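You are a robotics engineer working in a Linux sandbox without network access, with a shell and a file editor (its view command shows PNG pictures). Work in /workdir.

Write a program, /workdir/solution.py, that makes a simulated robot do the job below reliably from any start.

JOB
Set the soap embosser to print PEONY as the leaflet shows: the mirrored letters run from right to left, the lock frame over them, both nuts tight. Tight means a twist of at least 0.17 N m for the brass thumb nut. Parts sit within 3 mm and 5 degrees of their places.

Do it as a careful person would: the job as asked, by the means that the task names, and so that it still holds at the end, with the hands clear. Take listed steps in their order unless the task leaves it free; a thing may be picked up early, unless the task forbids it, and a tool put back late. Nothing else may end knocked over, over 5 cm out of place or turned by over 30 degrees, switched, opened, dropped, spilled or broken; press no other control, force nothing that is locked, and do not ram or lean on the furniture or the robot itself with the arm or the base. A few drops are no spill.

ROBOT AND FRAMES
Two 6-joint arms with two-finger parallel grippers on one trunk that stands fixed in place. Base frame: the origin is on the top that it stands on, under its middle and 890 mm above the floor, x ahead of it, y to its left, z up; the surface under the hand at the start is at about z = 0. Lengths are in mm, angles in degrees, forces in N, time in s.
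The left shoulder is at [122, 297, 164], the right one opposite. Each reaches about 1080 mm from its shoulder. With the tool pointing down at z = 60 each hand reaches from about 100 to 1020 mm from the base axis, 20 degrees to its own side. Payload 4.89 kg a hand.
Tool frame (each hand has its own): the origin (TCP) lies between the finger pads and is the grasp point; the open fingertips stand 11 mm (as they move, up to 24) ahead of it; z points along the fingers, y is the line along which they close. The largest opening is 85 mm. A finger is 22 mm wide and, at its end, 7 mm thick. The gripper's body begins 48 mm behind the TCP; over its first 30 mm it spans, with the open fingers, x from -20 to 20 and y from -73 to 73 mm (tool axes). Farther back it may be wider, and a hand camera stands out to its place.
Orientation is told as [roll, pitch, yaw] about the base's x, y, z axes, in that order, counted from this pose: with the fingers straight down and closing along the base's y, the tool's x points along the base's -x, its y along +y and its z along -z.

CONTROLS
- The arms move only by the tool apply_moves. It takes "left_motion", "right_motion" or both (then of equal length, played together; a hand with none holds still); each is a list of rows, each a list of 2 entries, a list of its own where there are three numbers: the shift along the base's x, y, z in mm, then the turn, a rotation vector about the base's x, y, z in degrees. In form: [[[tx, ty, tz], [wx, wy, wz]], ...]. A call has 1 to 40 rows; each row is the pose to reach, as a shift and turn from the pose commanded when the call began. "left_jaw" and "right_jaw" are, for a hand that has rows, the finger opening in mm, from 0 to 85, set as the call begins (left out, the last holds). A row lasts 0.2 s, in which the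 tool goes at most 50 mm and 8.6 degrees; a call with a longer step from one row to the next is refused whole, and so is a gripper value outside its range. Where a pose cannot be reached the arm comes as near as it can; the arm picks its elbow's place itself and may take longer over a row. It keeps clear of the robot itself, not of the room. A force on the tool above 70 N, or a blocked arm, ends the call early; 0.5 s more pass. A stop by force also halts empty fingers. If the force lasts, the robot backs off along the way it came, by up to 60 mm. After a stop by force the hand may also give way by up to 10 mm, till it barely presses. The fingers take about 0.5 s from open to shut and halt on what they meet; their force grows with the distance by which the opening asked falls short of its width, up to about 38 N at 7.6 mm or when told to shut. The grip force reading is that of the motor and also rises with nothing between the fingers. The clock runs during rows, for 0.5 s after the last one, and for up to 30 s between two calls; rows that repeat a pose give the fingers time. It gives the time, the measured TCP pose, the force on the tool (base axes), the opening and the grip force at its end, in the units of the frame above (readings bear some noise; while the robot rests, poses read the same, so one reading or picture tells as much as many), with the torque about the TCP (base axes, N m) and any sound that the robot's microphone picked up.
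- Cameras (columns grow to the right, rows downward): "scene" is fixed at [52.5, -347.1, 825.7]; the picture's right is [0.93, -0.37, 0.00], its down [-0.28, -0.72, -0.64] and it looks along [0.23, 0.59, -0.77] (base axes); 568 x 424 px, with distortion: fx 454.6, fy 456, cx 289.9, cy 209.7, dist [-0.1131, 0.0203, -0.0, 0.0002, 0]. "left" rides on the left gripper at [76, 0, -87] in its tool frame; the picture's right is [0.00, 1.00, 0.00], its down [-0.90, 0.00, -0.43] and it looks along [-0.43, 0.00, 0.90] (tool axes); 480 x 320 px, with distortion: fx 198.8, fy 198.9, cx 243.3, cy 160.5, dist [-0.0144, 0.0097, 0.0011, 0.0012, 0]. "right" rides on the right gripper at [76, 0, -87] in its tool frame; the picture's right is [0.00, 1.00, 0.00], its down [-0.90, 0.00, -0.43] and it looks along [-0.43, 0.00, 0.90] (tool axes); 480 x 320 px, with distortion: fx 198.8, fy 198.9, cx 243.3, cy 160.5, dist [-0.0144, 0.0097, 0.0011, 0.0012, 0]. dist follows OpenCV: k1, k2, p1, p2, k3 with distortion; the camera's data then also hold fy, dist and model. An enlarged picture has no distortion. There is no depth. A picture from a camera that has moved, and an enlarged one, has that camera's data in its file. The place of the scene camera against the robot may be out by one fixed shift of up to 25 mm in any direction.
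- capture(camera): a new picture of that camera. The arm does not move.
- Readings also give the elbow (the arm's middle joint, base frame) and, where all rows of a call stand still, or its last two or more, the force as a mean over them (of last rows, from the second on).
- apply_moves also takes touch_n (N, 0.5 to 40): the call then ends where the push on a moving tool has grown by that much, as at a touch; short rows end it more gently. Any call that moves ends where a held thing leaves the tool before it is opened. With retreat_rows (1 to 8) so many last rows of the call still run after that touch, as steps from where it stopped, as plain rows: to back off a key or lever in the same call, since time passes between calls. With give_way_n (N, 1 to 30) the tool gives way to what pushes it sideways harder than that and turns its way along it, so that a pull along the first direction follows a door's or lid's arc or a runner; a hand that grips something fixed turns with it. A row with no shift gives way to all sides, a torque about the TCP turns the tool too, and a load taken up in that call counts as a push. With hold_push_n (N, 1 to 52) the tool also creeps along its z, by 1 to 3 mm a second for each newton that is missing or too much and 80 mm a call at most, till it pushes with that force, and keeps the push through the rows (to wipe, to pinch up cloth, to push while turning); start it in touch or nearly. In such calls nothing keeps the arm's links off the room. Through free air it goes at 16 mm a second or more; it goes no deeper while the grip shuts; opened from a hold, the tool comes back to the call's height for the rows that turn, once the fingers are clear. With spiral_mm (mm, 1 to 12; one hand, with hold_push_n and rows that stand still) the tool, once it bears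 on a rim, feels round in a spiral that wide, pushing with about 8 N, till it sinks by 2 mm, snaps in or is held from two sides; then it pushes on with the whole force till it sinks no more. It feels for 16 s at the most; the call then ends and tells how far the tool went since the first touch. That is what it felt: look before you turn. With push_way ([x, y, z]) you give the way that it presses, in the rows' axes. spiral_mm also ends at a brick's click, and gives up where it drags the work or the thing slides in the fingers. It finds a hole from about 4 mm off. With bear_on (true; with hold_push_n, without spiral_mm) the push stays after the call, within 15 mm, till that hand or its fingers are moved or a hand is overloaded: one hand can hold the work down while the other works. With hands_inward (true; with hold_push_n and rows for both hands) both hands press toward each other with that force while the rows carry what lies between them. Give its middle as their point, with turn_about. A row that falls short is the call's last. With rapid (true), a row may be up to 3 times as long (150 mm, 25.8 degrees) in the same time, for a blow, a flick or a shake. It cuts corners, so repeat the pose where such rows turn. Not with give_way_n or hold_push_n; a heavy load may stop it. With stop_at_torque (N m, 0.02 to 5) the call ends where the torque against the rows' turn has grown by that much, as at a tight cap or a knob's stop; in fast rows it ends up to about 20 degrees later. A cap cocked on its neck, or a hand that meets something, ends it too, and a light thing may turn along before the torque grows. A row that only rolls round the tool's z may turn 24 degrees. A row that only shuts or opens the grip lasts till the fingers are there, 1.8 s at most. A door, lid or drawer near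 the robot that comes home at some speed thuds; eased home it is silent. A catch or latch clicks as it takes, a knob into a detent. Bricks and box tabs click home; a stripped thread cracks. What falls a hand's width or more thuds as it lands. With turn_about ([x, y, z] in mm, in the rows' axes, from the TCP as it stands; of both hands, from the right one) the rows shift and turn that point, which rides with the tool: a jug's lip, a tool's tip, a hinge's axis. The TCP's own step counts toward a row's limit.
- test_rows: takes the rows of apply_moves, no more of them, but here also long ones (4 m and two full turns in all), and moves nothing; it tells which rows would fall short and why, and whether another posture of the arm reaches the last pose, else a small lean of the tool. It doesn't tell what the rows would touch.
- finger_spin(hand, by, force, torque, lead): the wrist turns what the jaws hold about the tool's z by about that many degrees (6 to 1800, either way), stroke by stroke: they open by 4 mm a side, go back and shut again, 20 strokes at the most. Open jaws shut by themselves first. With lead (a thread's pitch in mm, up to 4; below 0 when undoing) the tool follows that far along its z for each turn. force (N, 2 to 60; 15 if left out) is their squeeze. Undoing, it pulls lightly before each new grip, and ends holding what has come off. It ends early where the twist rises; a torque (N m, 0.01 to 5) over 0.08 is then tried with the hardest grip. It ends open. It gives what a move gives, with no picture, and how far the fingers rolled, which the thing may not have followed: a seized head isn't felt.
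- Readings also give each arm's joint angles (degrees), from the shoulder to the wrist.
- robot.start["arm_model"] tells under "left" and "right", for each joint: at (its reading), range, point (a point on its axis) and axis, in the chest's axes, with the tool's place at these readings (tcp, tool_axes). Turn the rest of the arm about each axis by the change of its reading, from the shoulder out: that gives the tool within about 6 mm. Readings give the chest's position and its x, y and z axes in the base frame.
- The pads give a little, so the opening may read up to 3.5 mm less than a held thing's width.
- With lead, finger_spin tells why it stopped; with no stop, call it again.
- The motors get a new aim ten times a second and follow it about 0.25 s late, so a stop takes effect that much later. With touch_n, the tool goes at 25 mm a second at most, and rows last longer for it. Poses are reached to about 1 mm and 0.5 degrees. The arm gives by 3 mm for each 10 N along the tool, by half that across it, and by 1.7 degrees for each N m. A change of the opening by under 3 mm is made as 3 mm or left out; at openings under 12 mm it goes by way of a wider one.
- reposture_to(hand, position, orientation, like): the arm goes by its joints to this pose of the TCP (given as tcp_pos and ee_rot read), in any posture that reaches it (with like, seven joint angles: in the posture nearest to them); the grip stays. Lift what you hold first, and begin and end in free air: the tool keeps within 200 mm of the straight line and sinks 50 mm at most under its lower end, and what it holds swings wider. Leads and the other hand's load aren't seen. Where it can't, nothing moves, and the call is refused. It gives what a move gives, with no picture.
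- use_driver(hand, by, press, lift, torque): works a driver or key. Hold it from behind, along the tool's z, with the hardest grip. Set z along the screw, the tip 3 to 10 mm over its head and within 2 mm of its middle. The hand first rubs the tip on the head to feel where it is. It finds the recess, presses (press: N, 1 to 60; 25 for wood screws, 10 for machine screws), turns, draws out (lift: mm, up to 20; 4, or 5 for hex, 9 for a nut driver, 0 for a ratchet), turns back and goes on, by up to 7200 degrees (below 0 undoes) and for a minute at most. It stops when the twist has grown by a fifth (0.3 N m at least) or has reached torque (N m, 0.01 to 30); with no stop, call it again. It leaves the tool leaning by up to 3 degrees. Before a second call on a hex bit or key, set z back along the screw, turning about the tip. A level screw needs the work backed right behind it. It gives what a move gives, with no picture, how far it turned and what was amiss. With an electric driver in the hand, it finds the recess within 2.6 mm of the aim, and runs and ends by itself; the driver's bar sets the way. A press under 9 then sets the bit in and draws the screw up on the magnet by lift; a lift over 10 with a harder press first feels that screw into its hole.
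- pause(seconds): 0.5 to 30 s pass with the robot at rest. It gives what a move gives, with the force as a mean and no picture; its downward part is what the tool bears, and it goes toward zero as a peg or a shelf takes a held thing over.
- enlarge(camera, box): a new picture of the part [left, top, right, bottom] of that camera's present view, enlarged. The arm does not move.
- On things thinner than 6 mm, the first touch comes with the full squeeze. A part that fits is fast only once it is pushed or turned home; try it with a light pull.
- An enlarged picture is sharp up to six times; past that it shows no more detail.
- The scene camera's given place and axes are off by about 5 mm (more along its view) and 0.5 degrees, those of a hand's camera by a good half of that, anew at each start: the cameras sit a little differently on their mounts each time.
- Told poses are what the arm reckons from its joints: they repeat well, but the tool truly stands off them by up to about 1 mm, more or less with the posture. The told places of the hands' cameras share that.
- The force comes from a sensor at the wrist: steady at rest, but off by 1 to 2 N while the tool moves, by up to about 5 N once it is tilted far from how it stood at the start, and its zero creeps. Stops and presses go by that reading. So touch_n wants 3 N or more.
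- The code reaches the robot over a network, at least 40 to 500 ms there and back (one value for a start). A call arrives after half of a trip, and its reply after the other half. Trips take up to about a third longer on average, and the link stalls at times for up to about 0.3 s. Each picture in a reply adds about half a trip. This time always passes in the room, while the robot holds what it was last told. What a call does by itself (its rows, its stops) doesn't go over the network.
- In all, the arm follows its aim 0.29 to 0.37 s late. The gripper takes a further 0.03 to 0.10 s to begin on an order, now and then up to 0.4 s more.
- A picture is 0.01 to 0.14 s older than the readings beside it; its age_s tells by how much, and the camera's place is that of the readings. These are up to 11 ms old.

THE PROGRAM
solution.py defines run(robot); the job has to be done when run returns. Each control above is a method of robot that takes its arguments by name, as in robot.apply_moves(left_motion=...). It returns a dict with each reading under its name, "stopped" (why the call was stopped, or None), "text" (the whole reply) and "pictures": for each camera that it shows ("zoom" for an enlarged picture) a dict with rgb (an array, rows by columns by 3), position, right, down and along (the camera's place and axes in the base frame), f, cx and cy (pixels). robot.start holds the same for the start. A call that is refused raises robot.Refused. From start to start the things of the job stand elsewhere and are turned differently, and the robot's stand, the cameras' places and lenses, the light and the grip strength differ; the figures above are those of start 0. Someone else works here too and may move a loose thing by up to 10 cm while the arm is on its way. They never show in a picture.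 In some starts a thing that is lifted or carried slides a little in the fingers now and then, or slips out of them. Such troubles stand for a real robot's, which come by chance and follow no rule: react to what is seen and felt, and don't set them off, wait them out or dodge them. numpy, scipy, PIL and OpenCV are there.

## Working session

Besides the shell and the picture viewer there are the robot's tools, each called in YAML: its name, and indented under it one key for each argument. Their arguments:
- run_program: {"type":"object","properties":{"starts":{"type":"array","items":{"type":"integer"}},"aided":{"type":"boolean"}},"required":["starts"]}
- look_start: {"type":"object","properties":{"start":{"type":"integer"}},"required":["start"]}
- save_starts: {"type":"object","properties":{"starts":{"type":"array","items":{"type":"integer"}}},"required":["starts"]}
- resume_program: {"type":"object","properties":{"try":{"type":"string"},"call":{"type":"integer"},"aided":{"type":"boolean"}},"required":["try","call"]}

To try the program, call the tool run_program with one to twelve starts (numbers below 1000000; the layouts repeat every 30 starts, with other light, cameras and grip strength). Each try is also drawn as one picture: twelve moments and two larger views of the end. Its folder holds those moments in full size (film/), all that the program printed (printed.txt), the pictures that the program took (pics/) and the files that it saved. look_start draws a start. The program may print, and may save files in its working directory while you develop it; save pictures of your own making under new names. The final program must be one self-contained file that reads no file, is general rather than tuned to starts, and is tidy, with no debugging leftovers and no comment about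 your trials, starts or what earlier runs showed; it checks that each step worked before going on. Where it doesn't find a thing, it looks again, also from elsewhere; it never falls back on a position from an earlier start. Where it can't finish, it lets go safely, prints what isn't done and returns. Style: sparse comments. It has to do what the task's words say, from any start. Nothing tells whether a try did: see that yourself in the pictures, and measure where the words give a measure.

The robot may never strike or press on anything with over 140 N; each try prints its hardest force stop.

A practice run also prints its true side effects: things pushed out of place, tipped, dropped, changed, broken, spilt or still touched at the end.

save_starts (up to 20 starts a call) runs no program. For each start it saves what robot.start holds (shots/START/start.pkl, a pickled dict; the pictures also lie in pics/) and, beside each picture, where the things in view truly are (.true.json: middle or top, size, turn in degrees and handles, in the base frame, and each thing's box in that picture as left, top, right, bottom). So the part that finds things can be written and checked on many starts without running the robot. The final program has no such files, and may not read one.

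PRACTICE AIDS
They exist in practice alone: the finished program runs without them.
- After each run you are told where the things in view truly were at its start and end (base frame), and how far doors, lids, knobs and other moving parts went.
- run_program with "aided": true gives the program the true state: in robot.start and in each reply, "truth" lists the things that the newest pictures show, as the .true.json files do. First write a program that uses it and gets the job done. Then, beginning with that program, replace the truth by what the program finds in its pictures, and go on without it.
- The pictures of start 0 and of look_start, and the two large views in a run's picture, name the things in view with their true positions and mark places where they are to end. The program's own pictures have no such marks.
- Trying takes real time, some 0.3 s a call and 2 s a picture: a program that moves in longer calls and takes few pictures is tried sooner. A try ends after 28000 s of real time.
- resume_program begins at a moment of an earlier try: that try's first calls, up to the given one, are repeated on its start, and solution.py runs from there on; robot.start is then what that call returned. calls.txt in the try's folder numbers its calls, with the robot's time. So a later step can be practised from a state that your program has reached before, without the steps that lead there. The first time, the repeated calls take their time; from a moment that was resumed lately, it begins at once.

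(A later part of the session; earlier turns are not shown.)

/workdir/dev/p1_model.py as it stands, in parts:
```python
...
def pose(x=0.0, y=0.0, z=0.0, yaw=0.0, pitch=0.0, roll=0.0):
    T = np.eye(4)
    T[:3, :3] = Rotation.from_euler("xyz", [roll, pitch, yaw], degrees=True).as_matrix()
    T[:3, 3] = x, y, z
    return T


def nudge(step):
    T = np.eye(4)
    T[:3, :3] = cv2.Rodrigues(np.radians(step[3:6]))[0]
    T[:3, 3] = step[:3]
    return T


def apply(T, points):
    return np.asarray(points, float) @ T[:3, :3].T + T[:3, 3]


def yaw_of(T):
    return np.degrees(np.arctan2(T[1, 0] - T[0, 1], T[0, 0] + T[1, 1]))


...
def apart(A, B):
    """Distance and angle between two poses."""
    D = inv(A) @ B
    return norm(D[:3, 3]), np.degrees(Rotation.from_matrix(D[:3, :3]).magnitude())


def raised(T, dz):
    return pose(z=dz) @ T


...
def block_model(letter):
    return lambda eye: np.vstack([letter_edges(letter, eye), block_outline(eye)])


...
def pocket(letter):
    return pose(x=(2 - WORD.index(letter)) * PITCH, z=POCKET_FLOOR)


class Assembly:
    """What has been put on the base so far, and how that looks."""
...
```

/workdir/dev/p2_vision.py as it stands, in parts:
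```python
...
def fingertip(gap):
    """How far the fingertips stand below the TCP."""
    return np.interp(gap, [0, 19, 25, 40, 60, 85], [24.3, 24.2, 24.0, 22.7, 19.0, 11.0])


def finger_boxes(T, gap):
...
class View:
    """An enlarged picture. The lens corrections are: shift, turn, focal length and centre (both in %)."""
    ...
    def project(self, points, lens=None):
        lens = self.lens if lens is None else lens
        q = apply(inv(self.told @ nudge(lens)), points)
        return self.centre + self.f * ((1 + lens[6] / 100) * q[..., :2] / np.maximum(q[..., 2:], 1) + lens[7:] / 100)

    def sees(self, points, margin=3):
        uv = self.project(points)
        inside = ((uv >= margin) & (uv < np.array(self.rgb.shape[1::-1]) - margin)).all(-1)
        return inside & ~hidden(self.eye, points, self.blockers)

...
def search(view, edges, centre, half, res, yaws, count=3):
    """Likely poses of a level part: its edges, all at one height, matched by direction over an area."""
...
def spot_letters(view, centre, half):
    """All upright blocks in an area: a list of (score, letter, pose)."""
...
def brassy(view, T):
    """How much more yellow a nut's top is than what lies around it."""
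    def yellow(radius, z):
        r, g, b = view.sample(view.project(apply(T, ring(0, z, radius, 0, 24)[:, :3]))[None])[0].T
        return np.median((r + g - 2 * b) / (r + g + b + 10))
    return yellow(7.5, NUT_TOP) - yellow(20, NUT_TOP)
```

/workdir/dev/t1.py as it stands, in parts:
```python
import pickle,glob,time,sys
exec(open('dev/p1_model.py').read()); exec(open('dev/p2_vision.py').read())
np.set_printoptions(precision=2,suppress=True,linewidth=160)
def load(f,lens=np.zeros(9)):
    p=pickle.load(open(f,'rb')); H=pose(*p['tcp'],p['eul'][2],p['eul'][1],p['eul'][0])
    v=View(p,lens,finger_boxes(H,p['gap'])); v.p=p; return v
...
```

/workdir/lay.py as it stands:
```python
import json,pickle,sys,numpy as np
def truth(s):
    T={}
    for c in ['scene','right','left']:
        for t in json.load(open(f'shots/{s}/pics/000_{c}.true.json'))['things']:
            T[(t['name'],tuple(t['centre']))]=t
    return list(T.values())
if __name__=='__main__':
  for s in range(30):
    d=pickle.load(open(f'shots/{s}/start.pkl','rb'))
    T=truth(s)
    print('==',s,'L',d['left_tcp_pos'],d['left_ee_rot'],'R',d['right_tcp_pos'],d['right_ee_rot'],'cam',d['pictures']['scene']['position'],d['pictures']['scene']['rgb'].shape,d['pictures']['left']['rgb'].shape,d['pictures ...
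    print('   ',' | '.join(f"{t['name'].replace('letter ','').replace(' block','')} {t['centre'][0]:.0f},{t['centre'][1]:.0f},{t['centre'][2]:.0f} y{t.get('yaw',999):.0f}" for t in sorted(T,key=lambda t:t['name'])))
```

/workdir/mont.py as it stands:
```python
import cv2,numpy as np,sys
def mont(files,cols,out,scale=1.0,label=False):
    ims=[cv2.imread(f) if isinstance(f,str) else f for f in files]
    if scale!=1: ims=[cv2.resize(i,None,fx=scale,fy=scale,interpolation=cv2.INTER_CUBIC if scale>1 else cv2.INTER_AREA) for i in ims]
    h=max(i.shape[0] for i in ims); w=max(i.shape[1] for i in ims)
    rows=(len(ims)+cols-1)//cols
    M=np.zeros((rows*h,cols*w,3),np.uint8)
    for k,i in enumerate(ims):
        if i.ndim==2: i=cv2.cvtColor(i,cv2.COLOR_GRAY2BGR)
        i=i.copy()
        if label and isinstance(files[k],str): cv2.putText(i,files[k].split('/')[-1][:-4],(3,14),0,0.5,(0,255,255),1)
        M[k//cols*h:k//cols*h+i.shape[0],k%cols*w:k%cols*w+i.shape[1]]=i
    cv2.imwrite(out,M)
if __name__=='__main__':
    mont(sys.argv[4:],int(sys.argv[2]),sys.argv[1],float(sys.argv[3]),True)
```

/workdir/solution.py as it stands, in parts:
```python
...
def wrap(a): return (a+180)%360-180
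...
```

View /workdir/pics/m.png

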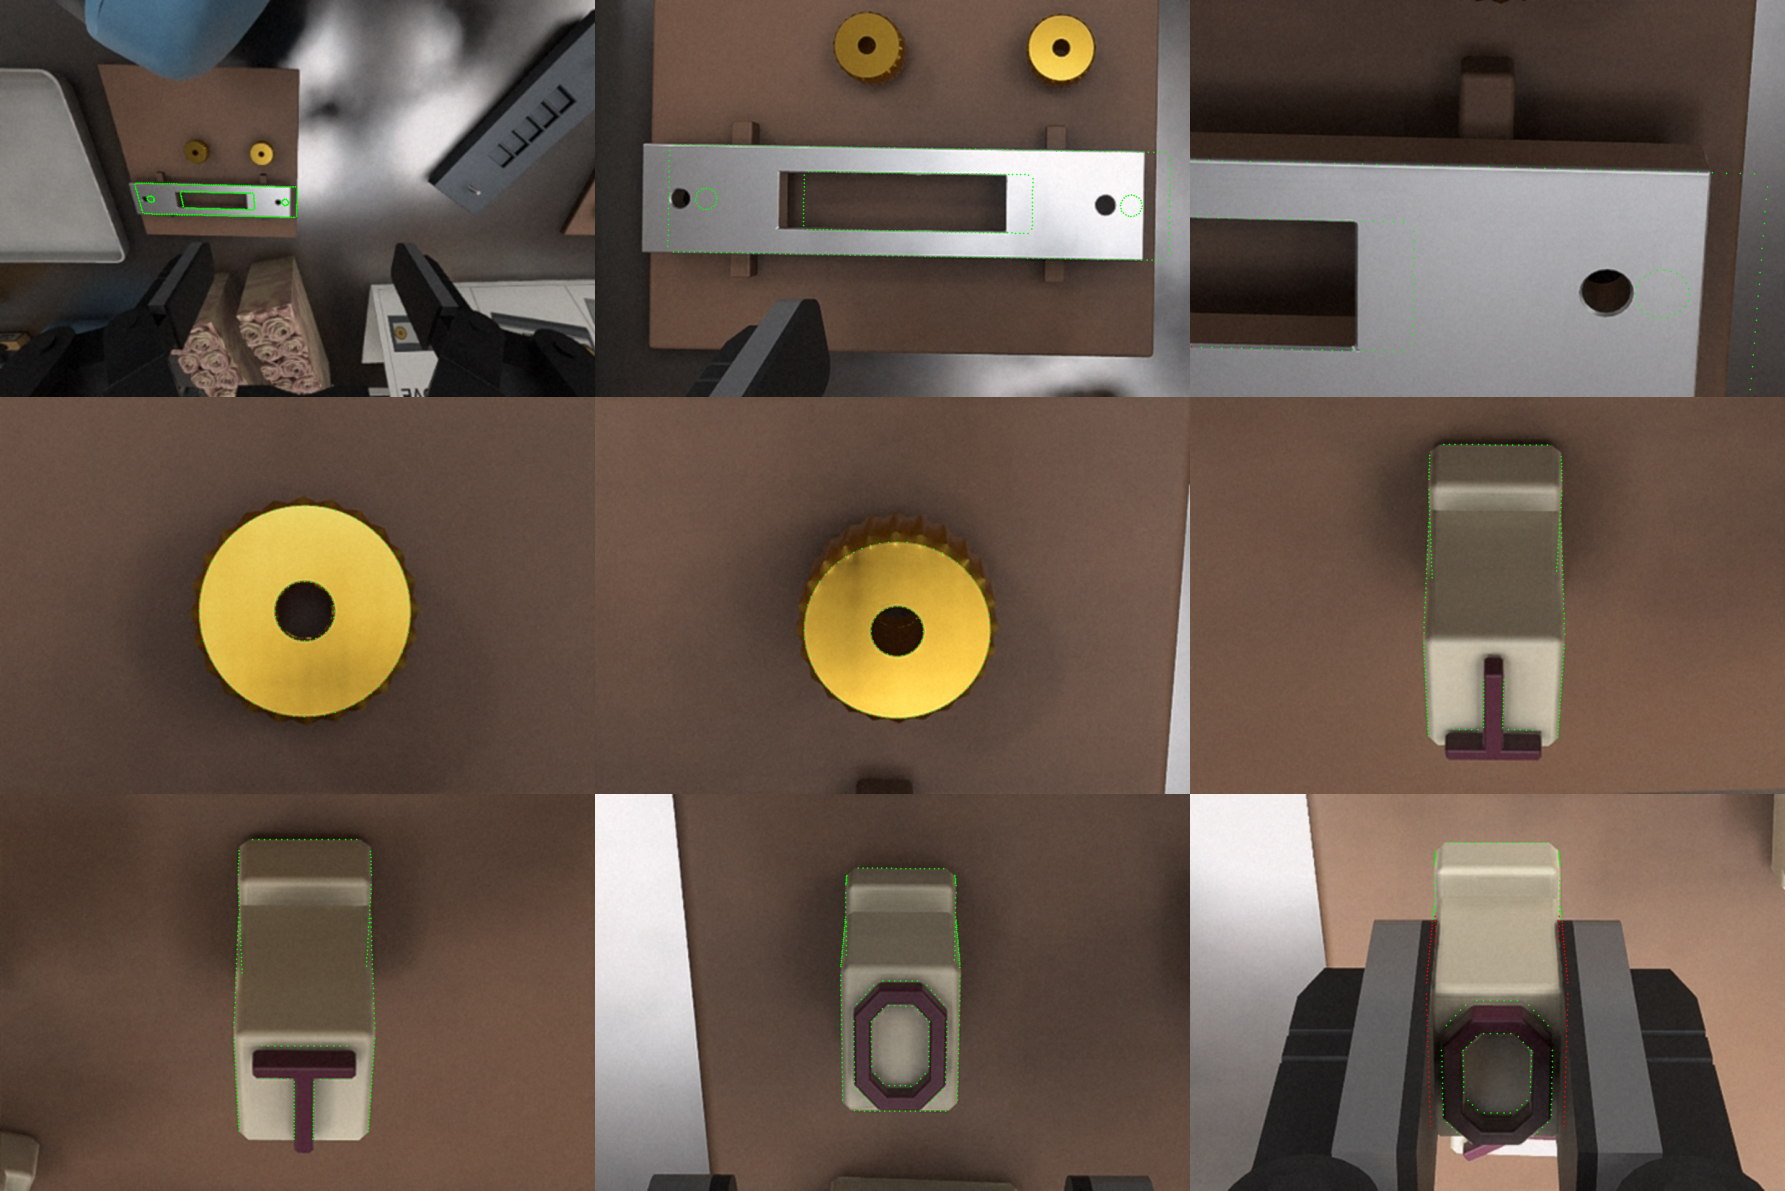

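```bash
cd /workdir; cat dev/e5.py; cat runs/010_start5/printed.txt | head -50; python - <<'EOF'
import pickle,numpy as np
from lay import truth
for s in (0,1,7):
    d=pickle.load(open(f'shots/{s}/start.pkl','rb'))
    print(d['chest position'],d['arm_model']['left'] if s==0 else '')
for s in range(30):
    T=truth(s); L=[t for t in T if 'leaflet' in t['name']]
    B=[t for t in T if t['name']=='embosser base']
    if not L or not B: print(s,'missing'); continue
    L=L[0];B=B[0]; a=np.radians(L['yaw']); n=np.array([-np.sin(a),np.cos(a)]); n*=np.sign(n[0]); t=np.array([n[1],-n[0]])
    def clear(p):
        q=np.array(p[:2])-L['centre'][:2]
        return np.hypot(max(-q@n-L['size'][1]/2,0),max(abs(q@t)-L['size'][0]/2,0))
    b=np.radians(B['yaw']); st=[np.array(B['centre'][:2])+k*78*np.array([np.cos(b),np.sin(b)]) for k in(-1,1)]
    print(s,L['centre'],L['size'],L['yaw'],'letters',round(min(clear(t['centre']) for t in T if 'block' in t['name'] and t['name'][7] in 'peony')),'studs',[round(clear(p)) for p in st],[p.round().tolist() for p in st])
EOF
```

```text
def run(robot):
    b=Bot(robot); L='left'; out=open('log.txt','w')
    def P(*a): print(*a,file=out,flush=True)
    def test(h,p,yaw):
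        d=np.array(p)-b.pos(h); rows=[[[0,0,0],[0,0,yaw/2]],[[0,0,0],[0,0,yaw]],[[d[0],d[1],d[2]+50],[0,0,yaw]],[d.tolist(),[0,0,yaw]]]
        return robot.test_rows(**{h+'_motion':rows})['text']
    b.go(L,b.pos(L)*[1,1,0]+[0,0,330]); b.go(L,[400,286,400])
    yaws=(-90,0,90,179)
    for k,park in enumerate(([350,286,640],[310,210,640])):
        b.go(L,park); b.go('right',[340,-150,300]); b.go('right',[340,50,150]); P(park,b.pos(L),b.st['left_joint angles'],b.st['left_elbow'],b.pos('right'))
        for y in (260,320,370,420,465):
            P('R',y,' '.join(str(x)+':'+''.join('.' if 'would fall short' in test('right',[x,y,41],w) else 'X' for w in yaws) for x in (215,245,265,290)))
        P(test('right',[250,420,41],0))
    b.go('right',[275,400,110]); P(b.pos('right'),b.st['right_joint angles'])
    b.save(L,robot.capture(camera='scene')['pictures']['scene'],'scene')
    b.go('right',[340,50,150]); b.go('right',[400,-286,400])
    b.go('right',[350,-286,640]); b.go(L,[340,150,300]); b.go(L,[340,-50,150]); P(b.pos('right'),b.st['right_joint angles'])
    for y in (-260,-320,-380,-430):
        P('L',y,' '.join(str(x)+':'+''.join('.' if 'would fall short' in test(L,[x,y,34],w) else 'X' for w in (-179,-90,0,90)) for x in (215,245,265,290)))
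    b.save(L,robot.capture(camera='scene')['pictures']['scene'],'scene')
[0.3, -0.0, 163.9] {'at': [-26.68, -8.94, 0.0, 111.64, 102.62, 90.0, -26.7], 'range': [[-170.0, 170.0], [-95.0, 112.0], [0.0, 0.0], [2.0, 164.0], [-66.0, 273.0], [-170.0, 170.0], [-175.0, 175.0]], 'point': [[60.0, 420.0, 0.0], [122.0, 296.7, 0.0], [122.0, 296.7, 0.0], [4.2, 384.1, 419.9], [345.9, 555.8, 333.7], [402.9, 442.3, 333.7], [492.1, 487.1, 233.5]], 'axis': [[0.0, 0.0, -1.0], [-0.4489, 0.8936, 0.0], [0.0, 0.0, 0.0], [-0.4489, 0.8936, 0.0], [0.4489, -0.8936, 0.0], [0.8936, 0.4489, -0.0015], [0.0014, 0.0006, 1.0]], 'slides': [False, False, False, False, False, False, False], 'tcp': [491.9, 487.1, 91.5], 'tool_axes': [[-1.0, 0.0004, 0.0014], [0.0004, 1.0, -0.0006], [-0.0014, -0.0006, -1.0]]}
[-0.0, 0.0, 164.0] 
[0.1, 0.0, 164.1] 
0 [588.0, 263.0, 133.0] [420.0, 193.0, 265.0] -77.0 letters 111 studs [171, 325] [[346.0, 125.0], [200.0, 69.0]]
1 [582.0, 94.0, 133.0] [420.0, 193.0, 265.0] -97.0 letters 137 studs [266, 130] [[195.0, -92.0], [339.0, -32.0]]
2 [532.0, 200.0, 133.0] [420.0, 193.0, 265.0] -86.0 letters 86 studs [116, 81] [[346.0, -66.0], [362.0, 90.0]]
3 [585.0, 68.0, 133.0] [420.0, 193.0, 265.0] -87.0 letters 121 studs [288, 161] [[203.0, 27.0], [333.0, -57.0]]
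4 [572.0, 113.0, 133.0] [420.0, 193.0, 265.0] -96.0 letters 133 studs [190, 177] [[267.0, -118.0], [289.0, 36.0]]
5 [576.0, 226.0, 133.0] [420.0, 193.0, 265.0] -95.0 letters 126 studs [156, 157] [[318.0, 175.0], [304.0, 19.0]]
6 [555.0, 173.0, 133.0] [420.0, 193.0, 265.0] -92.0 letters 106 studs [180, 148] [[276.0, 117.0], [304.0, -37.0]]
7 [585.0, 42.0, 133.0] [420.0, 193.0, 265.0] -95.0 letters 147 studs [144, 277] [[339.0, -14.0], [199.0, -82.0]]
8 [565.0, 150.0, 133.0] [420.0, 193.0, 265.0] -90.0 letters 114 studs [147, 200] [[322.0, -18.0], [268.0, 128.0]]
9 [574.0, 176.0, 133.0] [420.0, 193.0, 265.0] -99.0 letters 134 studs [188, 211] [[276.0, 115.0], [236.0, -35.0]]
10 [567.0, 168.0, 133.0] [420.0, 193.0, 265.0] -84.0 letters 112 studs [168, 274] [[310.0, 83.0], [216.0, -41.0]]
11 [551.0, 294.0, 133.0] [420.0, 193.0, 265.0] -90.0 letters 98 studs [104, 259] [[350.0, 174.0], [196.0, 194.0]]
12 [561.0, 158.0, 133.0] [420.0, 193.0, 265.0] -87.0 letters 100 studs [291, 136] [[180.0, 28.0], [334.0, 56.0]]
13 [562.0, 61.0, 133.0] [420.0, 193.0, 265.0] -87.0 letters 92 studs [230, 145] [[245.0, -134.0], [323.0, 2.0]]
14 [548.0, 38.0, 133.0] [420.0, 193.0, 265.0] -86.0 letters 86 studs [87, 243] [[376.0, -122.0], [220.0, -138.0]]
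15 [573.0, 165.0, 133.0] [420.0, 193.0, 265.0] -94.0 letters 122 studs [101, 148] [[368.0, 63.0], [322.0, -87.0]]
16 [578.0, 92.0, 133.0] [420.0, 193.0, 265.0] -98.0 letters 148 studs [121, 217] [[337.0, -59.0], [259.0, 77.0]]
17 [554.0, 170.0, 133.0] [420.0, 193.0, 265.0] -86.0 letters 98 studs [168, 231] [[296.0, 75.0], [242.0, -71.0]]
18 [568.0, 138.0, 133.0] [420.0, 193.0, 265.0] -84.0 letters 107 studs [247, 114] [[242.0, -48.0], [366.0, 46.0]]
19 [583.0, 51.0, 133.0] [420.0, 193.0, 265.0] -99.0 letters 142 studs [109, 240] [[359.0, -47.0], [217.0, -111.0]]
20 [562.0, 183.0, 133.0] [420.0, 193.0, 265.0] -93.0 letters 108 studs [82, 231] [[374.0, -7.0], [226.0, 43.0]]
21 [584.0, 147.0, 133.0] [420.0, 193.0, 265.0] -83.0 letters 118 studs [325, 196] [[177.0, 6.0], [315.0, -64.0]]
22 [571.0, 88.0, 133.0] [420.0, 193.0, 265.0] -83.0 letters 109 studs [151, 238] [[330.0, 17.0], [260.0, -121.0]]
23 [528.0, 139.0, 133.0] [420.0, 193.0, 265.0] -87.0 letters 79 studs [255, 99] [[183.0, 10.0], [339.0, 20.0]]
24 [547.0, 178.0, 133.0] [420.0, 193.0, 265.0] -90.0 letters 114 studs [145, 238] [[306.0, 111.0], [212.0, -13.0]]
25 [558.0, 109.0, 133.0] [420.0, 193.0, 265.0] -86.0 letters 100 studs [109, 243] [[379.0, -157.0], [233.0, -103.0]]
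26 [562.0, 248.0, 133.0] [420.0, 193.0, 265.0] -82.0 letters 98 studs [295, 164] [[192.0, 69.0], [310.0, 171.0]]
27 [560.0, 80.0, 133.0] [420.0, 193.0, 265.0] -91.0 letters 114 studs [249, 133] [[213.0, 3.0], [327.0, -103.0]]
28 [584.0, 127.0, 133.0] [420.0, 193.0, 265.0] -90.0 letters 146 studs [159, 292] [[328.0, -82.0], [196.0, 0.0]]
29 [556.0, 49.0, 133.0] [420.0, 193.0, 265.0] -90.0 letters 98 studs [104, 197] [[356.0, 14.0], [262.0, -110.0]]
```

```bash
cd /workdir; cat > dev/p3_hand.py <<'EOF'

# ---------------------------------------------------------------- motion

WRIST_RANGE, WRIST_OFFSET = 168, 134
NEAREST, FARTHEST = 235, 930


class Trouble(Exception):
    """A step did not work out."""


class Hand:
    """One arm. A place is x, y, z, yaw, pitch, roll, with the yaw counted on as the wrist turns."""

    def __init__(self, robot, side, readings):
        self.robot, self.side, self.readings = robot, side, readings
        self.sign = 1 if side == "left" else -1
        self.axis = np.add(robot.start["arm_model"][side]["point"][0], robot.start["chest position"])[:2]
        self.lens, self.parked = np.zeros(9), False
        self.part, self.held = None, None
        self.whole = View(robot.start["pictures"][side], self.lens, [])
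        self.camera = inv(self.T) @ self.whole.told

    def call(self, control, **arguments):
        reply = getattr(self.robot, control)(**arguments)
        self.readings.update(reply)
        return reply

    def reading(self, name):
        return self.readings[f"{self.side}_{name}"]

    @property
    def gap(self):
        return self.reading("finger_gap")

    @property
    def place(self):
        roll, pitch, yaw = self.reading("ee_rot")
        joints = self.reading("joint angles")
        turned = self.sign * (joints[6] - joints[0])
        return np.r_[self.reading("tcp_pos"), turned + wrap(yaw - turned), pitch, roll]

    @property
    def T(self):
        return pose(*self.place)

    def easy_yaw(self, xy):
        """The yaw at which the wrist is in the middle of its range."""
        x, y = xy - self.axis
        return np.degrees(np.arctan2(y, x) + self.sign * np.arcsin(min(1, WRIST_OFFSET / np.hypot(x, y))))

    def place_of(self, T):
        roll, pitch, yaw = Rotation.from_matrix(T[:3, :3]).as_euler("xyz", degrees=True)
        easy = self.easy_yaw(T[:2, 3])
        return np.r_[T[:3, 3], easy + wrap(yaw - easy), pitch, roll]

    def strain(self, T):
        """How awkward a pose is; over 100 where it is out of range."""
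        twist = abs(wrap(yaw_of(T) - self.easy_yaw(T[:2, 3])))
        distance = norm(T[:2, 3] - self.axis)
        out = twist > WRIST_RANGE or not NEAREST < distance < FARTHEST
        overhang = max(0, apply(T, self.camera[:3, 3])[0] - 390)
        return 100 * out + (twist / WRIST_RANGE) ** 4 + overhang / 20 + max(0, distance - 750) / 100

    def path(self, goals, step, turn, ease=False):
        places = [self.place]
        for goal in map(self.place_of, goals):
            start = places[-1]
            length = max(norm((goal - start)[:3]) / step, norm((goal - start)[3:]) / turn)
            s = np.linspace(0, 1, int(length * (1.5 if ease else 1)) + 2)[1:, None]
            part = start + (3 * s ** 2 - 2 * s ** 3 if ease else s) * (goal - start)
            least = min(norm(start[:2] - self.axis), norm(goal[:2] - self.axis), NEAREST + 40)
            out = part[:, :2] - self.axis
            part[:, :2] = self.axis + out * np.maximum(1, least / norm(out, axis=1))[:, None]
            places += list(part)
        return places[1:]

    def rows(self, places):
        T = self.T
        turns = [Rotation.from_matrix(pose(*p)[:3, :3] @ T[:3, :3].T).as_rotvec(degrees=True) for p in places]
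        return {f"{self.side}_motion": [[(p[:3] - T[:3, 3]).tolist(), w.tolist()] for p, w in zip(places, turns)]}

    def reaches(self, *goals):
        try:
            return "would fall short" not in self.robot.test_rows(**self.rows(self.path(goals, 250, 70)))["text"]
        except self.robot.Refused:
            return False

    def play(self, places, jaw=None, **options):
        """Moves through the places; tells whether something stopped the move."""
        if jaw is not None:
            options[f"{self.side}_jaw"] = jaw
        self.parked = False
        for first in range(0, len(places), 40):
            stopped = self.call("apply_moves", **self.rows(places[first:first + 40]), **options)["stopped"]
            if self.part and self.gap < self.part.width / 2:
                self.part = None
                raise Trouble("it slipped out of the fingers")
            if stopped:
                return True
        return False

    def move(self, *goals, jaw=None):
        stopped = self.play(self.path(goals, 42, 7.5, ease=True), jaw)
        if stopped or apart(self.T, goals[-1])[0] > 8:
            raise Trouble(f"the {self.side} arm did not get there: {self.readings['stopped']}")

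    def feel(self, goal, step, force=5.0):
        """Moves slowly; tells whether it touched something."""
        return self.play(self.path([goal], step, 1.0), touch_n=force)

    def grip(self, jaw):
        self.play([self.place] * 4, jaw)

    def rise(self, height):
        if self.place[2] < height - 2:
            self.move(raised(self.T, height - self.place[2]))

    def travel(self, goal, height, jaw=None):
        """Goes to goal, never across lower than height."""
        self.rise(height)
        self.move(raised(goal, max(0, height - goal[2, 3])), *([goal] if goal[2, 3] < height else []), jaw=jaw)

    def square_up(self, goal, slack):
        """Turns too small for the wrist to follow are made by turning away and back."""
        for _ in range(3):
            miss = wrap(yaw_of(goal) - yaw_of(self.T))
            if abs(miss) < slack:
                break
            if abs(miss) < 1.2:
                self.move(self.T @ pose(yaw=-np.sign(miss) * 1.5))
            self.move(goal)

    def park(self):
        if not self.parked:
            self.rise(120)
            x, y, z = self.place[:3]
            self.move(pose(min(x, 360), y, max(z, 340), self.place[3]) if x < 400 else pose(x, y, max(z, 340)),
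                      pose(400, self.sign * 286, 400), pose(330, self.sign * 250, 640))
            self.parked = True

    def look(self, T, half_x, half_y, top=0.0):
        """An enlarged picture of the box of that size standing on T."""
        corners = [[x * half_x, y * half_y, z] for x in (-1, 1) for y in (-1, 1) for z in (0, top)]
        q = apply(inv(self.T @ self.camera @ nudge(self.lens)), apply(T, corners))
        size = np.array(self.whole.rgb.shape[1::-1])
        uv = np.clip(self.whole.centre + self.whole.f * q[:, :2] / np.maximum(q[:, 2:], 1), 0, size)
        half = size / 2 * np.clip((np.ptp(uv, axis=0) / size).max(), 1 / 6, 1)
        middle = np.clip((uv.min(0) + uv.max(0)) / 2, half, size - half)
        area = np.r_[middle - half, middle + half].round().astype(int).tolist()
        picture = self.call("enlarge", camera=self.side, box=area)["pictures"]["zoom"]
        return View(picture, self.lens, finger_boxes(self.T, self.gap))
EOF
cat > dev/p4_job.py <<'EOF'

# ---------------------------------------------------------------- parts

LEVEL = (3, 3, 0.3, 0.01, 0.01, 3)
CLEAR_Z, CARRY_Z = 100.0, 50.0


class Part:
    """A loose part: how it looks, how it is gripped, and where it was last seen (T)."""

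    T = None
    rests = (BOARD_TOP, 0.0, BASE_TOP)

    def grip_pose(self, yaw):
        return pose(self.grip_x, 0, self.tips + fingertip(self.width), yaw)

    def view(self, hand, T, margin):
        return hand.look(T, self.half[0] + margin, self.half[1] + margin, self.top)

    def settle(self, view, guess):
        """The best fit near guess over the heights at which it may rest: (pose, support)."""
        top, fits = guess[:3, 3] + [0, 0, self.top], []
        for z in self.rests:
            shift = (view.eye - top) * (z - guess[2, 3]) / (view.eye - top)[2]
            fits.append(fit([view], self.model, pose(*shift) @ guess, LEVEL, (3, 1.5, 0.8, 0.4)))
        return max(fits, key=lambda f: f[1])


class Block(Part):
    half, top = (BLOCK_X, FOOT_Y), LETTER_TOP
    width, opening, tips = 2 * BODY_Y, 27, 10.5
    grip_x, grip_yaws = -3.0, (0, 180)  # off centre, so that the fingers clear the letter set before
    rim, sure, side = BASE_TOP, 0.55, 300
    boxes = staticmethod(block_boxes)

    def __init__(self, letter):
        self.letter, self.name, self.model = letter, f"letter {letter}", block_model(letter)
        self.turns = (0, 180) if letter in SAME_UPSIDE_DOWN else (0,)
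        self.seat = pocket(letter)

    def spot(self, view, centre, half):
        return [T for _, letter, T in spot_letters(view, centre, half) if letter == self.letter]


class Frame(Part):
    name, half, top = "lock frame", (92, 20), FRAME_TOP
    width, opening, tips = 40, 50, 1.5
    grip_x, grip_yaws, turns = 0.0, (0,), (0, 180)
    rim, sure, side = POCKET_FLOOR + LETTER_TOP, 0.6, -250
    rests = (RAIL_TOP, BOARD_TOP, 0.0)
    model, boxes, seat = staticmethod(frame_model), staticmethod(frame_boxes), pose(z=FRAME_SEAT)

    def spot(self, view, centre, half):
        return search(view, FRAME_EDGES, centre, half, 1.5, range(0, 180, 3))


class Nut(Part):
    half, top = (NUT_RADIUS, NUT_RADIUS), NUT_TOP
    width, opening, tips = 24, 33, 8.0
    grip_x, grip_yaws, turns = 0.0, range(0, 360, 45), range(0, 360, 20)
    rim, sure, side = STUD_TOP, 0.6, -250
    model, boxes = staticmethod(nut_model), staticmethod(nut_boxes)

    def __init__(self, end):
        self.end, self.name = end, f"nut at the {'P' if end > 0 else 'Y'} end"
        self.seat = pose(x=end * STUD_X, z=FRAME_SEAT + FRAME_TOP)

    def spot(self, view, centre, half):
        return [T for T in search(view, NUT_EDGES, centre, half, 1.0, [0], 6) if brassy(view, T) > 0.15]


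# ---------------------------------------------------------------- the job

class Job:
    def __init__(self, robot):
        readings = dict(robot.start)
        self.hands = [Hand(robot, side, readings) for side in ("right", "left")]
        self.hand = self.hands[0]
        self.base, self.built = None, Assembly()

    def use(self, hand):
        """The other arm waits high up, out of the way."""
        for other in self.hands:
            if other is not hand:
                other.park()
        self.hand = hand
        return hand

    def stations(self, near, shift=0):
        """Takes a camera to places straight over the work area, the nearest first."""
        for y in sorted(range(-400 + shift, 501, 200), key=lambda y: abs(y - near)):
            hand = self.use(self.hand if self.hand.sign * y > -150 else self.hands[int(y > 0)])
            hand.travel(pose(370, y, 170, 0, 25), CLEAR_Z, jaw=85)
            yield hand, y

    def find_base(self):
        edges = Assembly().model(np.array([0, 0, 300]))
        for shift in (0, 100):
            for hand, y in self.stations(0 if self.base is None else self.base[1, 3], shift):
                view = hand.look(pose(300, y), 250, 300)
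                guesses = [T @ pose(yaw=a) for T in search(view, edges, [300, y, 0], (220, 300), 2.0, range(-180, 0, 3))
                           for a in ((0, 180) if self.built.letters else (0,))]
                fits = [fit([view], self.built.model, T, (5, 5, 3, 0.01, 0.01, 4), (5, 3, 1.5, 0.8)) for T in guesses]
                T, score = max(fits, key=lambda f: f[1], default=(None, 0))
                #D log('base', score, T if score else '')
                if score > 0.5:
                    self.base = pose(*T[:2, 3], 0, yaw_of(T))
                    return
        raise Trouble("the embosser base was not found")

    def calibrate(self, hand):
        """Learns how the hand's camera truly sits from views of the base."""
        self.use(hand)
        views, easy = [], hand.easy_yaw(self.base[:2, 3])
        for z, yaw in ((190, 0), (100, -100), (100, 0), (65, 50), (100, 100)):
            hand.travel(pose(*self.base[:2, 3], z, 0.5 * easy + yaw), CLEAR_Z - 35, jaw=85)
            views.append(hand.look(self.base, 106, 41, STUD_TOP))
        lens, base, score = calibrate(views, self.built.model, self.base)
        #D log('calibrated', hand.side, lens, base, score); [show(v, self.built.model, base) for v in views]
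        if score < 0.6:
            self.base = None
            raise Trouble("the views of the base did not agree")
        hand.lens, self.base = lens, base

    def sight_base(self, hand):
        """Measures the base from where the hand is."""
        view = hand.look(self.base, 104, 39, STUD_TOP)
        if hand.part:
            view.blockers += hand.part.boxes(hand.T @ hand.held)
        T, score = fit([view], self.built.model, self.base, LEVEL, (3, 1.5, 0.8, 0.4, 0.3))
        #D log('sight_base', T, score); show(view, self.built.model, T)
        if score < 0.55:
            self.base = None
            raise Trouble("the base is not where it was")
        self.base = pose(*T[:2, 3], 0, yaw_of(T))
        return T

    def on_base(self, T):
        x, y, _ = apply(inv(self.base), T[:3, 3])
        return abs(x) < 100 and abs(y) < 35

    def find(self, part):
        near = part.side if part.T is None else part.T[1, 3]
        wide = part.half[0]
        for shift, columns in ((0, (305,)), (100, (305, 170, 430)), (0, (170, 430))):
            for hand, y in self.stations(near, shift):
                for x in columns:
                    centre = [x, y, part.rests[0]]
                    view = hand.look(pose(*centre), 90 + wide, 125 + wide)
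                    for guess in part.spot(view, centre, (100 + wide, 140 + wide)):
                        if self.on_base(guess):
                            continue
                        close = part.view(hand, guess, 12)
                        T, score = part.settle(close, guess)
                        #D log('find', part.name, guess, T, score); show(close, part.model, T)
                        if score > part.sure:
                            part.T = T
                            return
        raise Trouble("it was not found")

    def choose_grip(self, part):
        """The hand and grip that take the part to its seat most easily."""
        options = []
        for hand in self.hands:
            for turn in part.turns:
                for grip in map(part.grip_pose, part.grip_yaws):
                    take, put = part.T @ pose(yaw=turn) @ grip, self.base @ part.seat @ grip
                    cost = hand.strain(take) + hand.strain(put) + 1.5 * (hand is not self.hand)
                    options.append((cost + 0.3 * (grip[0, 0] < 0), hand, turn, grip, take, put))
        for cost, hand, turn, grip, take, put in sorted(options, key=lambda o: o[0])[:12]:
            if cost < 100 and self.use(hand).reaches(raised(take, 50), take, raised(take, 50), raised(put, 40), put):
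                #D log('grip', hand.side, cost, take, put)
                part.T = part.T @ pose(yaw=turn)
                return hand, grip
        raise Trouble("it is out of reach")

    def pick(self, part):
        if part.T is None:
            self.find(part)
        hand, grip = self.choose_grip(part)
        above = part.top - part.tips + 14
        for _ in range(3):
            hand.travel(raised(part.T @ grip, above), CLEAR_Z if _ == 0 else 0, jaw=part.opening)
            view = part.view(hand, part.T, 9)
            T, score = part.settle(view, part.T)
            #D log('hover', T, score); show(view, part.model, T)
            if score < part.sure:
                self.find(part)
                raise Trouble("it is not where it was")
            off, part.T = apart(T, part.T)[0], T
            if off < 3:
                break
        take = part.T @ grip
        hand.move(raised(take, above - 8))
        if hand.feel(raised(take, 5), 3) or hand.feel(take, 1.5):
            raise Trouble("the fingers met something on the way down")
        #D log('at grasp', inv(take) @ hand.T)
        hand.grip(0)
        if abs(hand.gap - part.width) > 2.5:
            raise Trouble("the fingers did not close on it")
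        view = part.view(hand, part.T, 5)
        T, score = fit([view], part.model, part.T, (1, 1, 0.2, 0.3, 0.5, 2), (1.5, 0.8, 0.4, 0.3))
        hand.part, hand.held = part, inv(hand.T) @ T
        #D log('held', hand.gap, hand.held, score, 'free', inv(hand.T) @ fit([view], part.model, T, (3, 1, 3, 1, 5, 2), (.8, .4, .3))[0]); show(view, part.model, T)
        hand.rise(hand.place[2] + CARRY_Z - T[2, 3])
        return hand

    def check_hold(self, hand):
        part = hand.part
        view = part.view(hand, hand.T @ hand.held, 5)
        T, score = fit([view], part.model, hand.T @ hand.held, (3, 1, 3, 1, 5, 2), (1.5, 0.8, 0.4, 0.3))
        #D log('check_hold', hand.gap, inv(hand.T) @ T, score); show(view, part.model, T)

    def carry(self, hand):
        part = hand.part
        seat = self.base @ part.seat
        hand.move(raised(seat, CARRY_Z - seat[2, 3]) @ inv(hand.held))
        self.check_hold(hand)
        return self.sight_base(hand) @ part.seat @ inv(hand.held)

    def insert(self, hand, goal):
        """Lowers the held part onto its seat; returns how far above it it stopped."""
        part = hand.part
        depth = part.rim - part.seat[2, 3]
        hand.square_up(raised(goal, hand.place[2] - goal[2, 3]), 0.25 if part.half[0] > 50 else 0.8)
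        for height, step in ((depth + 6, 2), (depth + 2, 1), (-2, 1)):
            touched = hand.feel(raised(goal, height), step)
            #D log('insert', height, touched, inv(goal) @ hand.T, hand.reading('force'), hand.reading('wrist_torque'))
            if touched:
                break
        return hand.place[2] - goal[2, 3]

    def release(self, hand):
        part, hand.part = hand.part, None
        hand.grip(part.opening)
        hand.rise(CLEAR_Z - 20)

    def place(self, part):
        hand = self.pick(part)
        short = self.insert(hand, self.carry(hand))
        if short > 1.5:
            raise Trouble("it did not go in")
        self.release(hand)
        view = part.view(hand, self.base @ part.seat, 8)
        T, score = fit([view], part.model, self.base @ part.seat, (1, 1, 0.3, 0.3, 0.3, 2))
        #D log('placed', inv(self.base @ part.seat) @ T, score); show(view, part.model, T)

    def screw_on(self, nut):
        hand = self.pick(nut)
        short = self.insert(hand, self.carry(hand))
        hand.part = None
        for _ in range(3):
            reply = hand.call("finger_spin", hand=hand.side, by=1800, force=20, torque=0.25, lead=THREAD)
            #D log(reply['text']); show(nut.view(hand, self.base @ nut.seat, 25), nut.model, self.base @ nut.seat)
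            if reply["stopped"] or "twist" in reply["text"]:
                break
        hand.rise(CLEAR_Z)

    def run(self):
        self.hands[0].park()
        self.use(self.hands[0])
        self.find_base()
        for hand in self.hands:
            self.calibrate(hand)
        for letter in WORD:
            self.place(Block(letter))
            self.built.letters.append(letter)
        self.place(Frame())
        self.built.framed = True
        for end in (1, -1):
            self.screw_on(Nut(end))
            self.built.nuts.append(end)


def run(robot):
    try:
        Job(robot).run()
    except Trouble as trouble:
        print("Not done:", trouble)
EOF
cat > dev/p5_debug.py <<'EOF'


# ---- development only
import pickle, time, traceback
np.set_printoptions(precision=2, suppress=True, linewidth=200)
_log = open('log.txt', 'w'); _n = [0]; _calls = [0]; _t = [0]; _truth = {}
def _fmt(a):
    if isinstance(a, np.ndarray) and a.shape == (4, 4):
        e = Rotation.from_matrix(a[:3, :3]).as_euler('xyz', degrees=True)
        return '<%.2f %.2f %.2f | %.2f %.2f %.2f>' % (*a[:3, 3], *e[::-1])
    if isinstance(a, (float, np.floating)): return '%.2f' % a
    return str(a)
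def log(*a): print('[%d %.0fs p%d]' % (_calls[0], _t[0], _n[0]), *map(_fmt, a), file=_log, flush=True)
def show(v, model, T):
    local = model(apply(inv(T), v.eye)); P = apply(T, local[:, :3])
    v.rec['marks'] = (v.project(P), v.sees(P)); v.rec['fit'] = T; v.rec['blockers'] = v.blockers
    pickle.dump(v.rec, open('%03d.pkl' % v.rec['n'], 'wb'))
_look = Hand.look
def _look2(self, *a, **k):
    v = _look(self, *a, **k); _n[0] += 1
    v.rec = dict(self.readings['pictures']['zoom'], n=_n[0], hand=self.side, T=self.T, gap=self.gap, lens=self.lens, blockers=v.blockers,
                 held=self.held if self.part else None, truth=self.readings.get('truth'), asked=a)
    pickle.dump(v.rec, open('%03d.pkl' % _n[0], 'wb'))
    return v
Hand.look = _look2
_call = Hand.call
def _call2(self, control, **k):
    r = _call(self, control, **k); _calls[0] += 1; _t[0] = r.get('t', _t[0])
    if r.get('stopped') and 'as much as was asked' not in r['stopped']: log('STOPPED', control, r['stopped'], self.T, self.gap)
    for line_ in r['text'].split('\n'):
        if 'sound' in line_.lower() or 'heard' in line_.lower(): log('SOUND', line_)
    return r
Hand.call = _call2
_trouble = Trouble.__init__
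def _trouble2(self, *a):
    _trouble(self, *a); log('TROUBLE', *a)
Trouble.__init__ = _trouble2
_run = run
def run(robot):
    try: _run(robot)
    except Exception:
        log(traceback.format_exc()); print(traceback.format_exc()[-600:])
    log('end, cpu', time.process_time())
EOF
cat > build.py <<'EOF'
import re,sys
final='final' in sys.argv
src=''.join(open(f'/workdir/dev/{p}.py').read().rstrip('\n')+'\n\n' for p in ('p1_model','p2_vision','p3_hand','p4_job')).rstrip('\n')+'\n'
if final: src=re.sub(r'^ *#D .*\n','',src,flags=re.M)
else:
    src=re.sub(r'^( *)#D ',r'\1',src,flags=re.M)+open('/workdir/dev/p5_debug.py').read()
    for f in sys.argv[1:]: src+='\n'+open(f).read()
compile(src,'solution.py','exec')
open('/workdir/solution.py','w').write(src); print(len(src.split('\n')),'lines')
EOF
cat > dev/sh.py <<'EOF'
# usage: sh.py rundir cols scale n1 n2 ... (a-b ranges); writes pics/m.png
import sys,pickle,glob,cv2,numpy as np,os
sys.path.insert(0,'/workdir')
from mont import mont
d=glob.glob('/workdir/runs/'+sys.argv[1]+'*')[0]; cols,sc=int(sys.argv[2]),float(sys.argv[3]); ims=[]
ns=[]
for a in sys.argv[4:]:
    if '-' in a: x,y=a.split('-'); ns+=range(int(x),int(y)+1)
    else: ns.append(int(a))
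for n in ns:
    f=f'{d}/{n:03d}.pkl'
    if not os.path.exists(f): continue
    p=pickle.load(open(f,'rb')); im=cv2.resize(p['rgb'][:,:,::-1],None,fx=sc,fy=sc,interpolation=cv2.INTER_CUBIC if sc>1 else cv2.INTER_AREA).copy()
    if 'marks' in p and not os.environ.get('PLAIN'):
        for (u,w),ok in zip(*p['marks']):
            u,w=int(round((u+.5)*sc-.5)),int(round((w+.5)*sc-.5))
            if 0<=u<im.shape[1] and 0<=w<im.shape[0]: im[w,u]=(0,255,0) if ok else (0,0,255)
    cv2.putText(im,str(n),(3,14),0,0.55,(0,255,255),1); ims.append(im)
mont(ims,cols,'/workdir/pics/m.png',1)
EOF
python build.py
```

```text
945 lines
```

run_program:
  starts: [3]

```text
start 3: the program ran to its end; ended at 34 s after 14 calls; force stops 0; side effects: none; picture: runs/011_start3/film.png
truly, at the start (base frame, mm): embosser base middle [268.0, -15.0, 18.0], turned -33.0 degrees; letter p block middle [364.0, 125.0, 21.0], turned -64.0 degrees; letter e block middle [302.0, 272.0, 21.0], turned 156.0 degrees; letter o block middle [265.0, 123.0, 21.0], turned -92.0 degrees; letter n block middle [345.0, 267.0, 21.0], turned -87.0 degrees; letter y block middle [305.0, 125.0, 21.0], turned 176.0 degrees; lock frame middle [351.0, -356.0, 19.0], turned -91.0 degrees; brass thumb nut middle [295.0, -294.0, 16.0], turned -149.0 degrees; brass thumb nut middle [294.0, -365.0, 16.0], turned -140.0 degrees; soap embosser leaflet middle [585.0, 68.0, 133.0], turned -87.0 degrees; soap loaf middle [579.0, -261.0, 49.0], turned 14.0 degrees; soap loaf middle [608.0, -354.0, 49.0], turned 14.0 degrees; letter t block middle [345.0, 219.0, 21.0], turned -94.0 degrees; letter board middle [305.0, 195.0, 4.0], turned -90.0 degrees; lock frame board middle [311.0, -355.0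, 8.0], turned -91.0 degrees; letter m block middle [265.0, 267.0, 21.0], turned -87.0 degrees
truly, at the end (base frame, mm): embosser base middle [268.0, -15.0, 18.0], turned -33.0 degrees; letter p block middle [364.0, 125.0, 21.0], turned -64.0 degrees; letter e block middle [302.0, 272.0, 21.0], turned 156.0 degrees; letter o block middle [265.0, 123.0, 21.0], turned -92.0 degrees; letter n block middle [345.0, 267.0, 21.0], turned -87.0 degrees; letter y block middle [305.0, 125.0, 21.0], turned 176.0 degrees; lock frame middle [351.0, -356.0, 19.0], turned -91.0 degrees; brass thumb nut middle [295.0, -294.0, 16.0], turned -149.0 degrees; brass thumb nut middle [294.0, -365.0, 16.0], turned -140.0 degrees; letter l block middle [265.0, 171.0, 21.0], turned -88.0 degrees; letter board middle [305.0, 195.0, 4.0], turned -90.0 degrees; letter t block middle [345.0, 219.0, 21.0], turned -94.0 degrees; letter m block middle [265.0, 267.0, 21.0], turned -87.0 degrees; soap embosser leaflet middle [585.0, 68.0, 133.0], turned -87.0 degrees; lock frame board middle [311.0, -355.0, 8.0], turned -91.0 degrees; soap loaf middle [579.0, -261.0, 49.0], turned 14.0 degrees
Not done: the views of the base did not agree
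```

```bash
cd /workdir; cat runs/011_start3/log.txt; python dev/sh.py 011 3 1.1 1-6; wc -l dev/p*.py
```

```text
[4 14s p1] base 0.59 <257.57 -4.95 -5.60 | -32.75 -0.00 0.00>
[14 34s p6] calibrated right [-4.07  0.43 -7.37  0.18  0.05  0.17 -0.02 -0.48 -0.79] <254.87 -4.92 -0.00 | -33.09 -0.01 0.00> 0.57
[14 34s p6] TROUBLE the views of the base did not agree
[14 34s p6] end, cpu 1.64
  249 dev/p1_model.py
  220 dev/p2_vision.py
  152 dev/p3_hand.py
  279 dev/p4_job.py
   43 dev/p5_debug.py
  943 total
```

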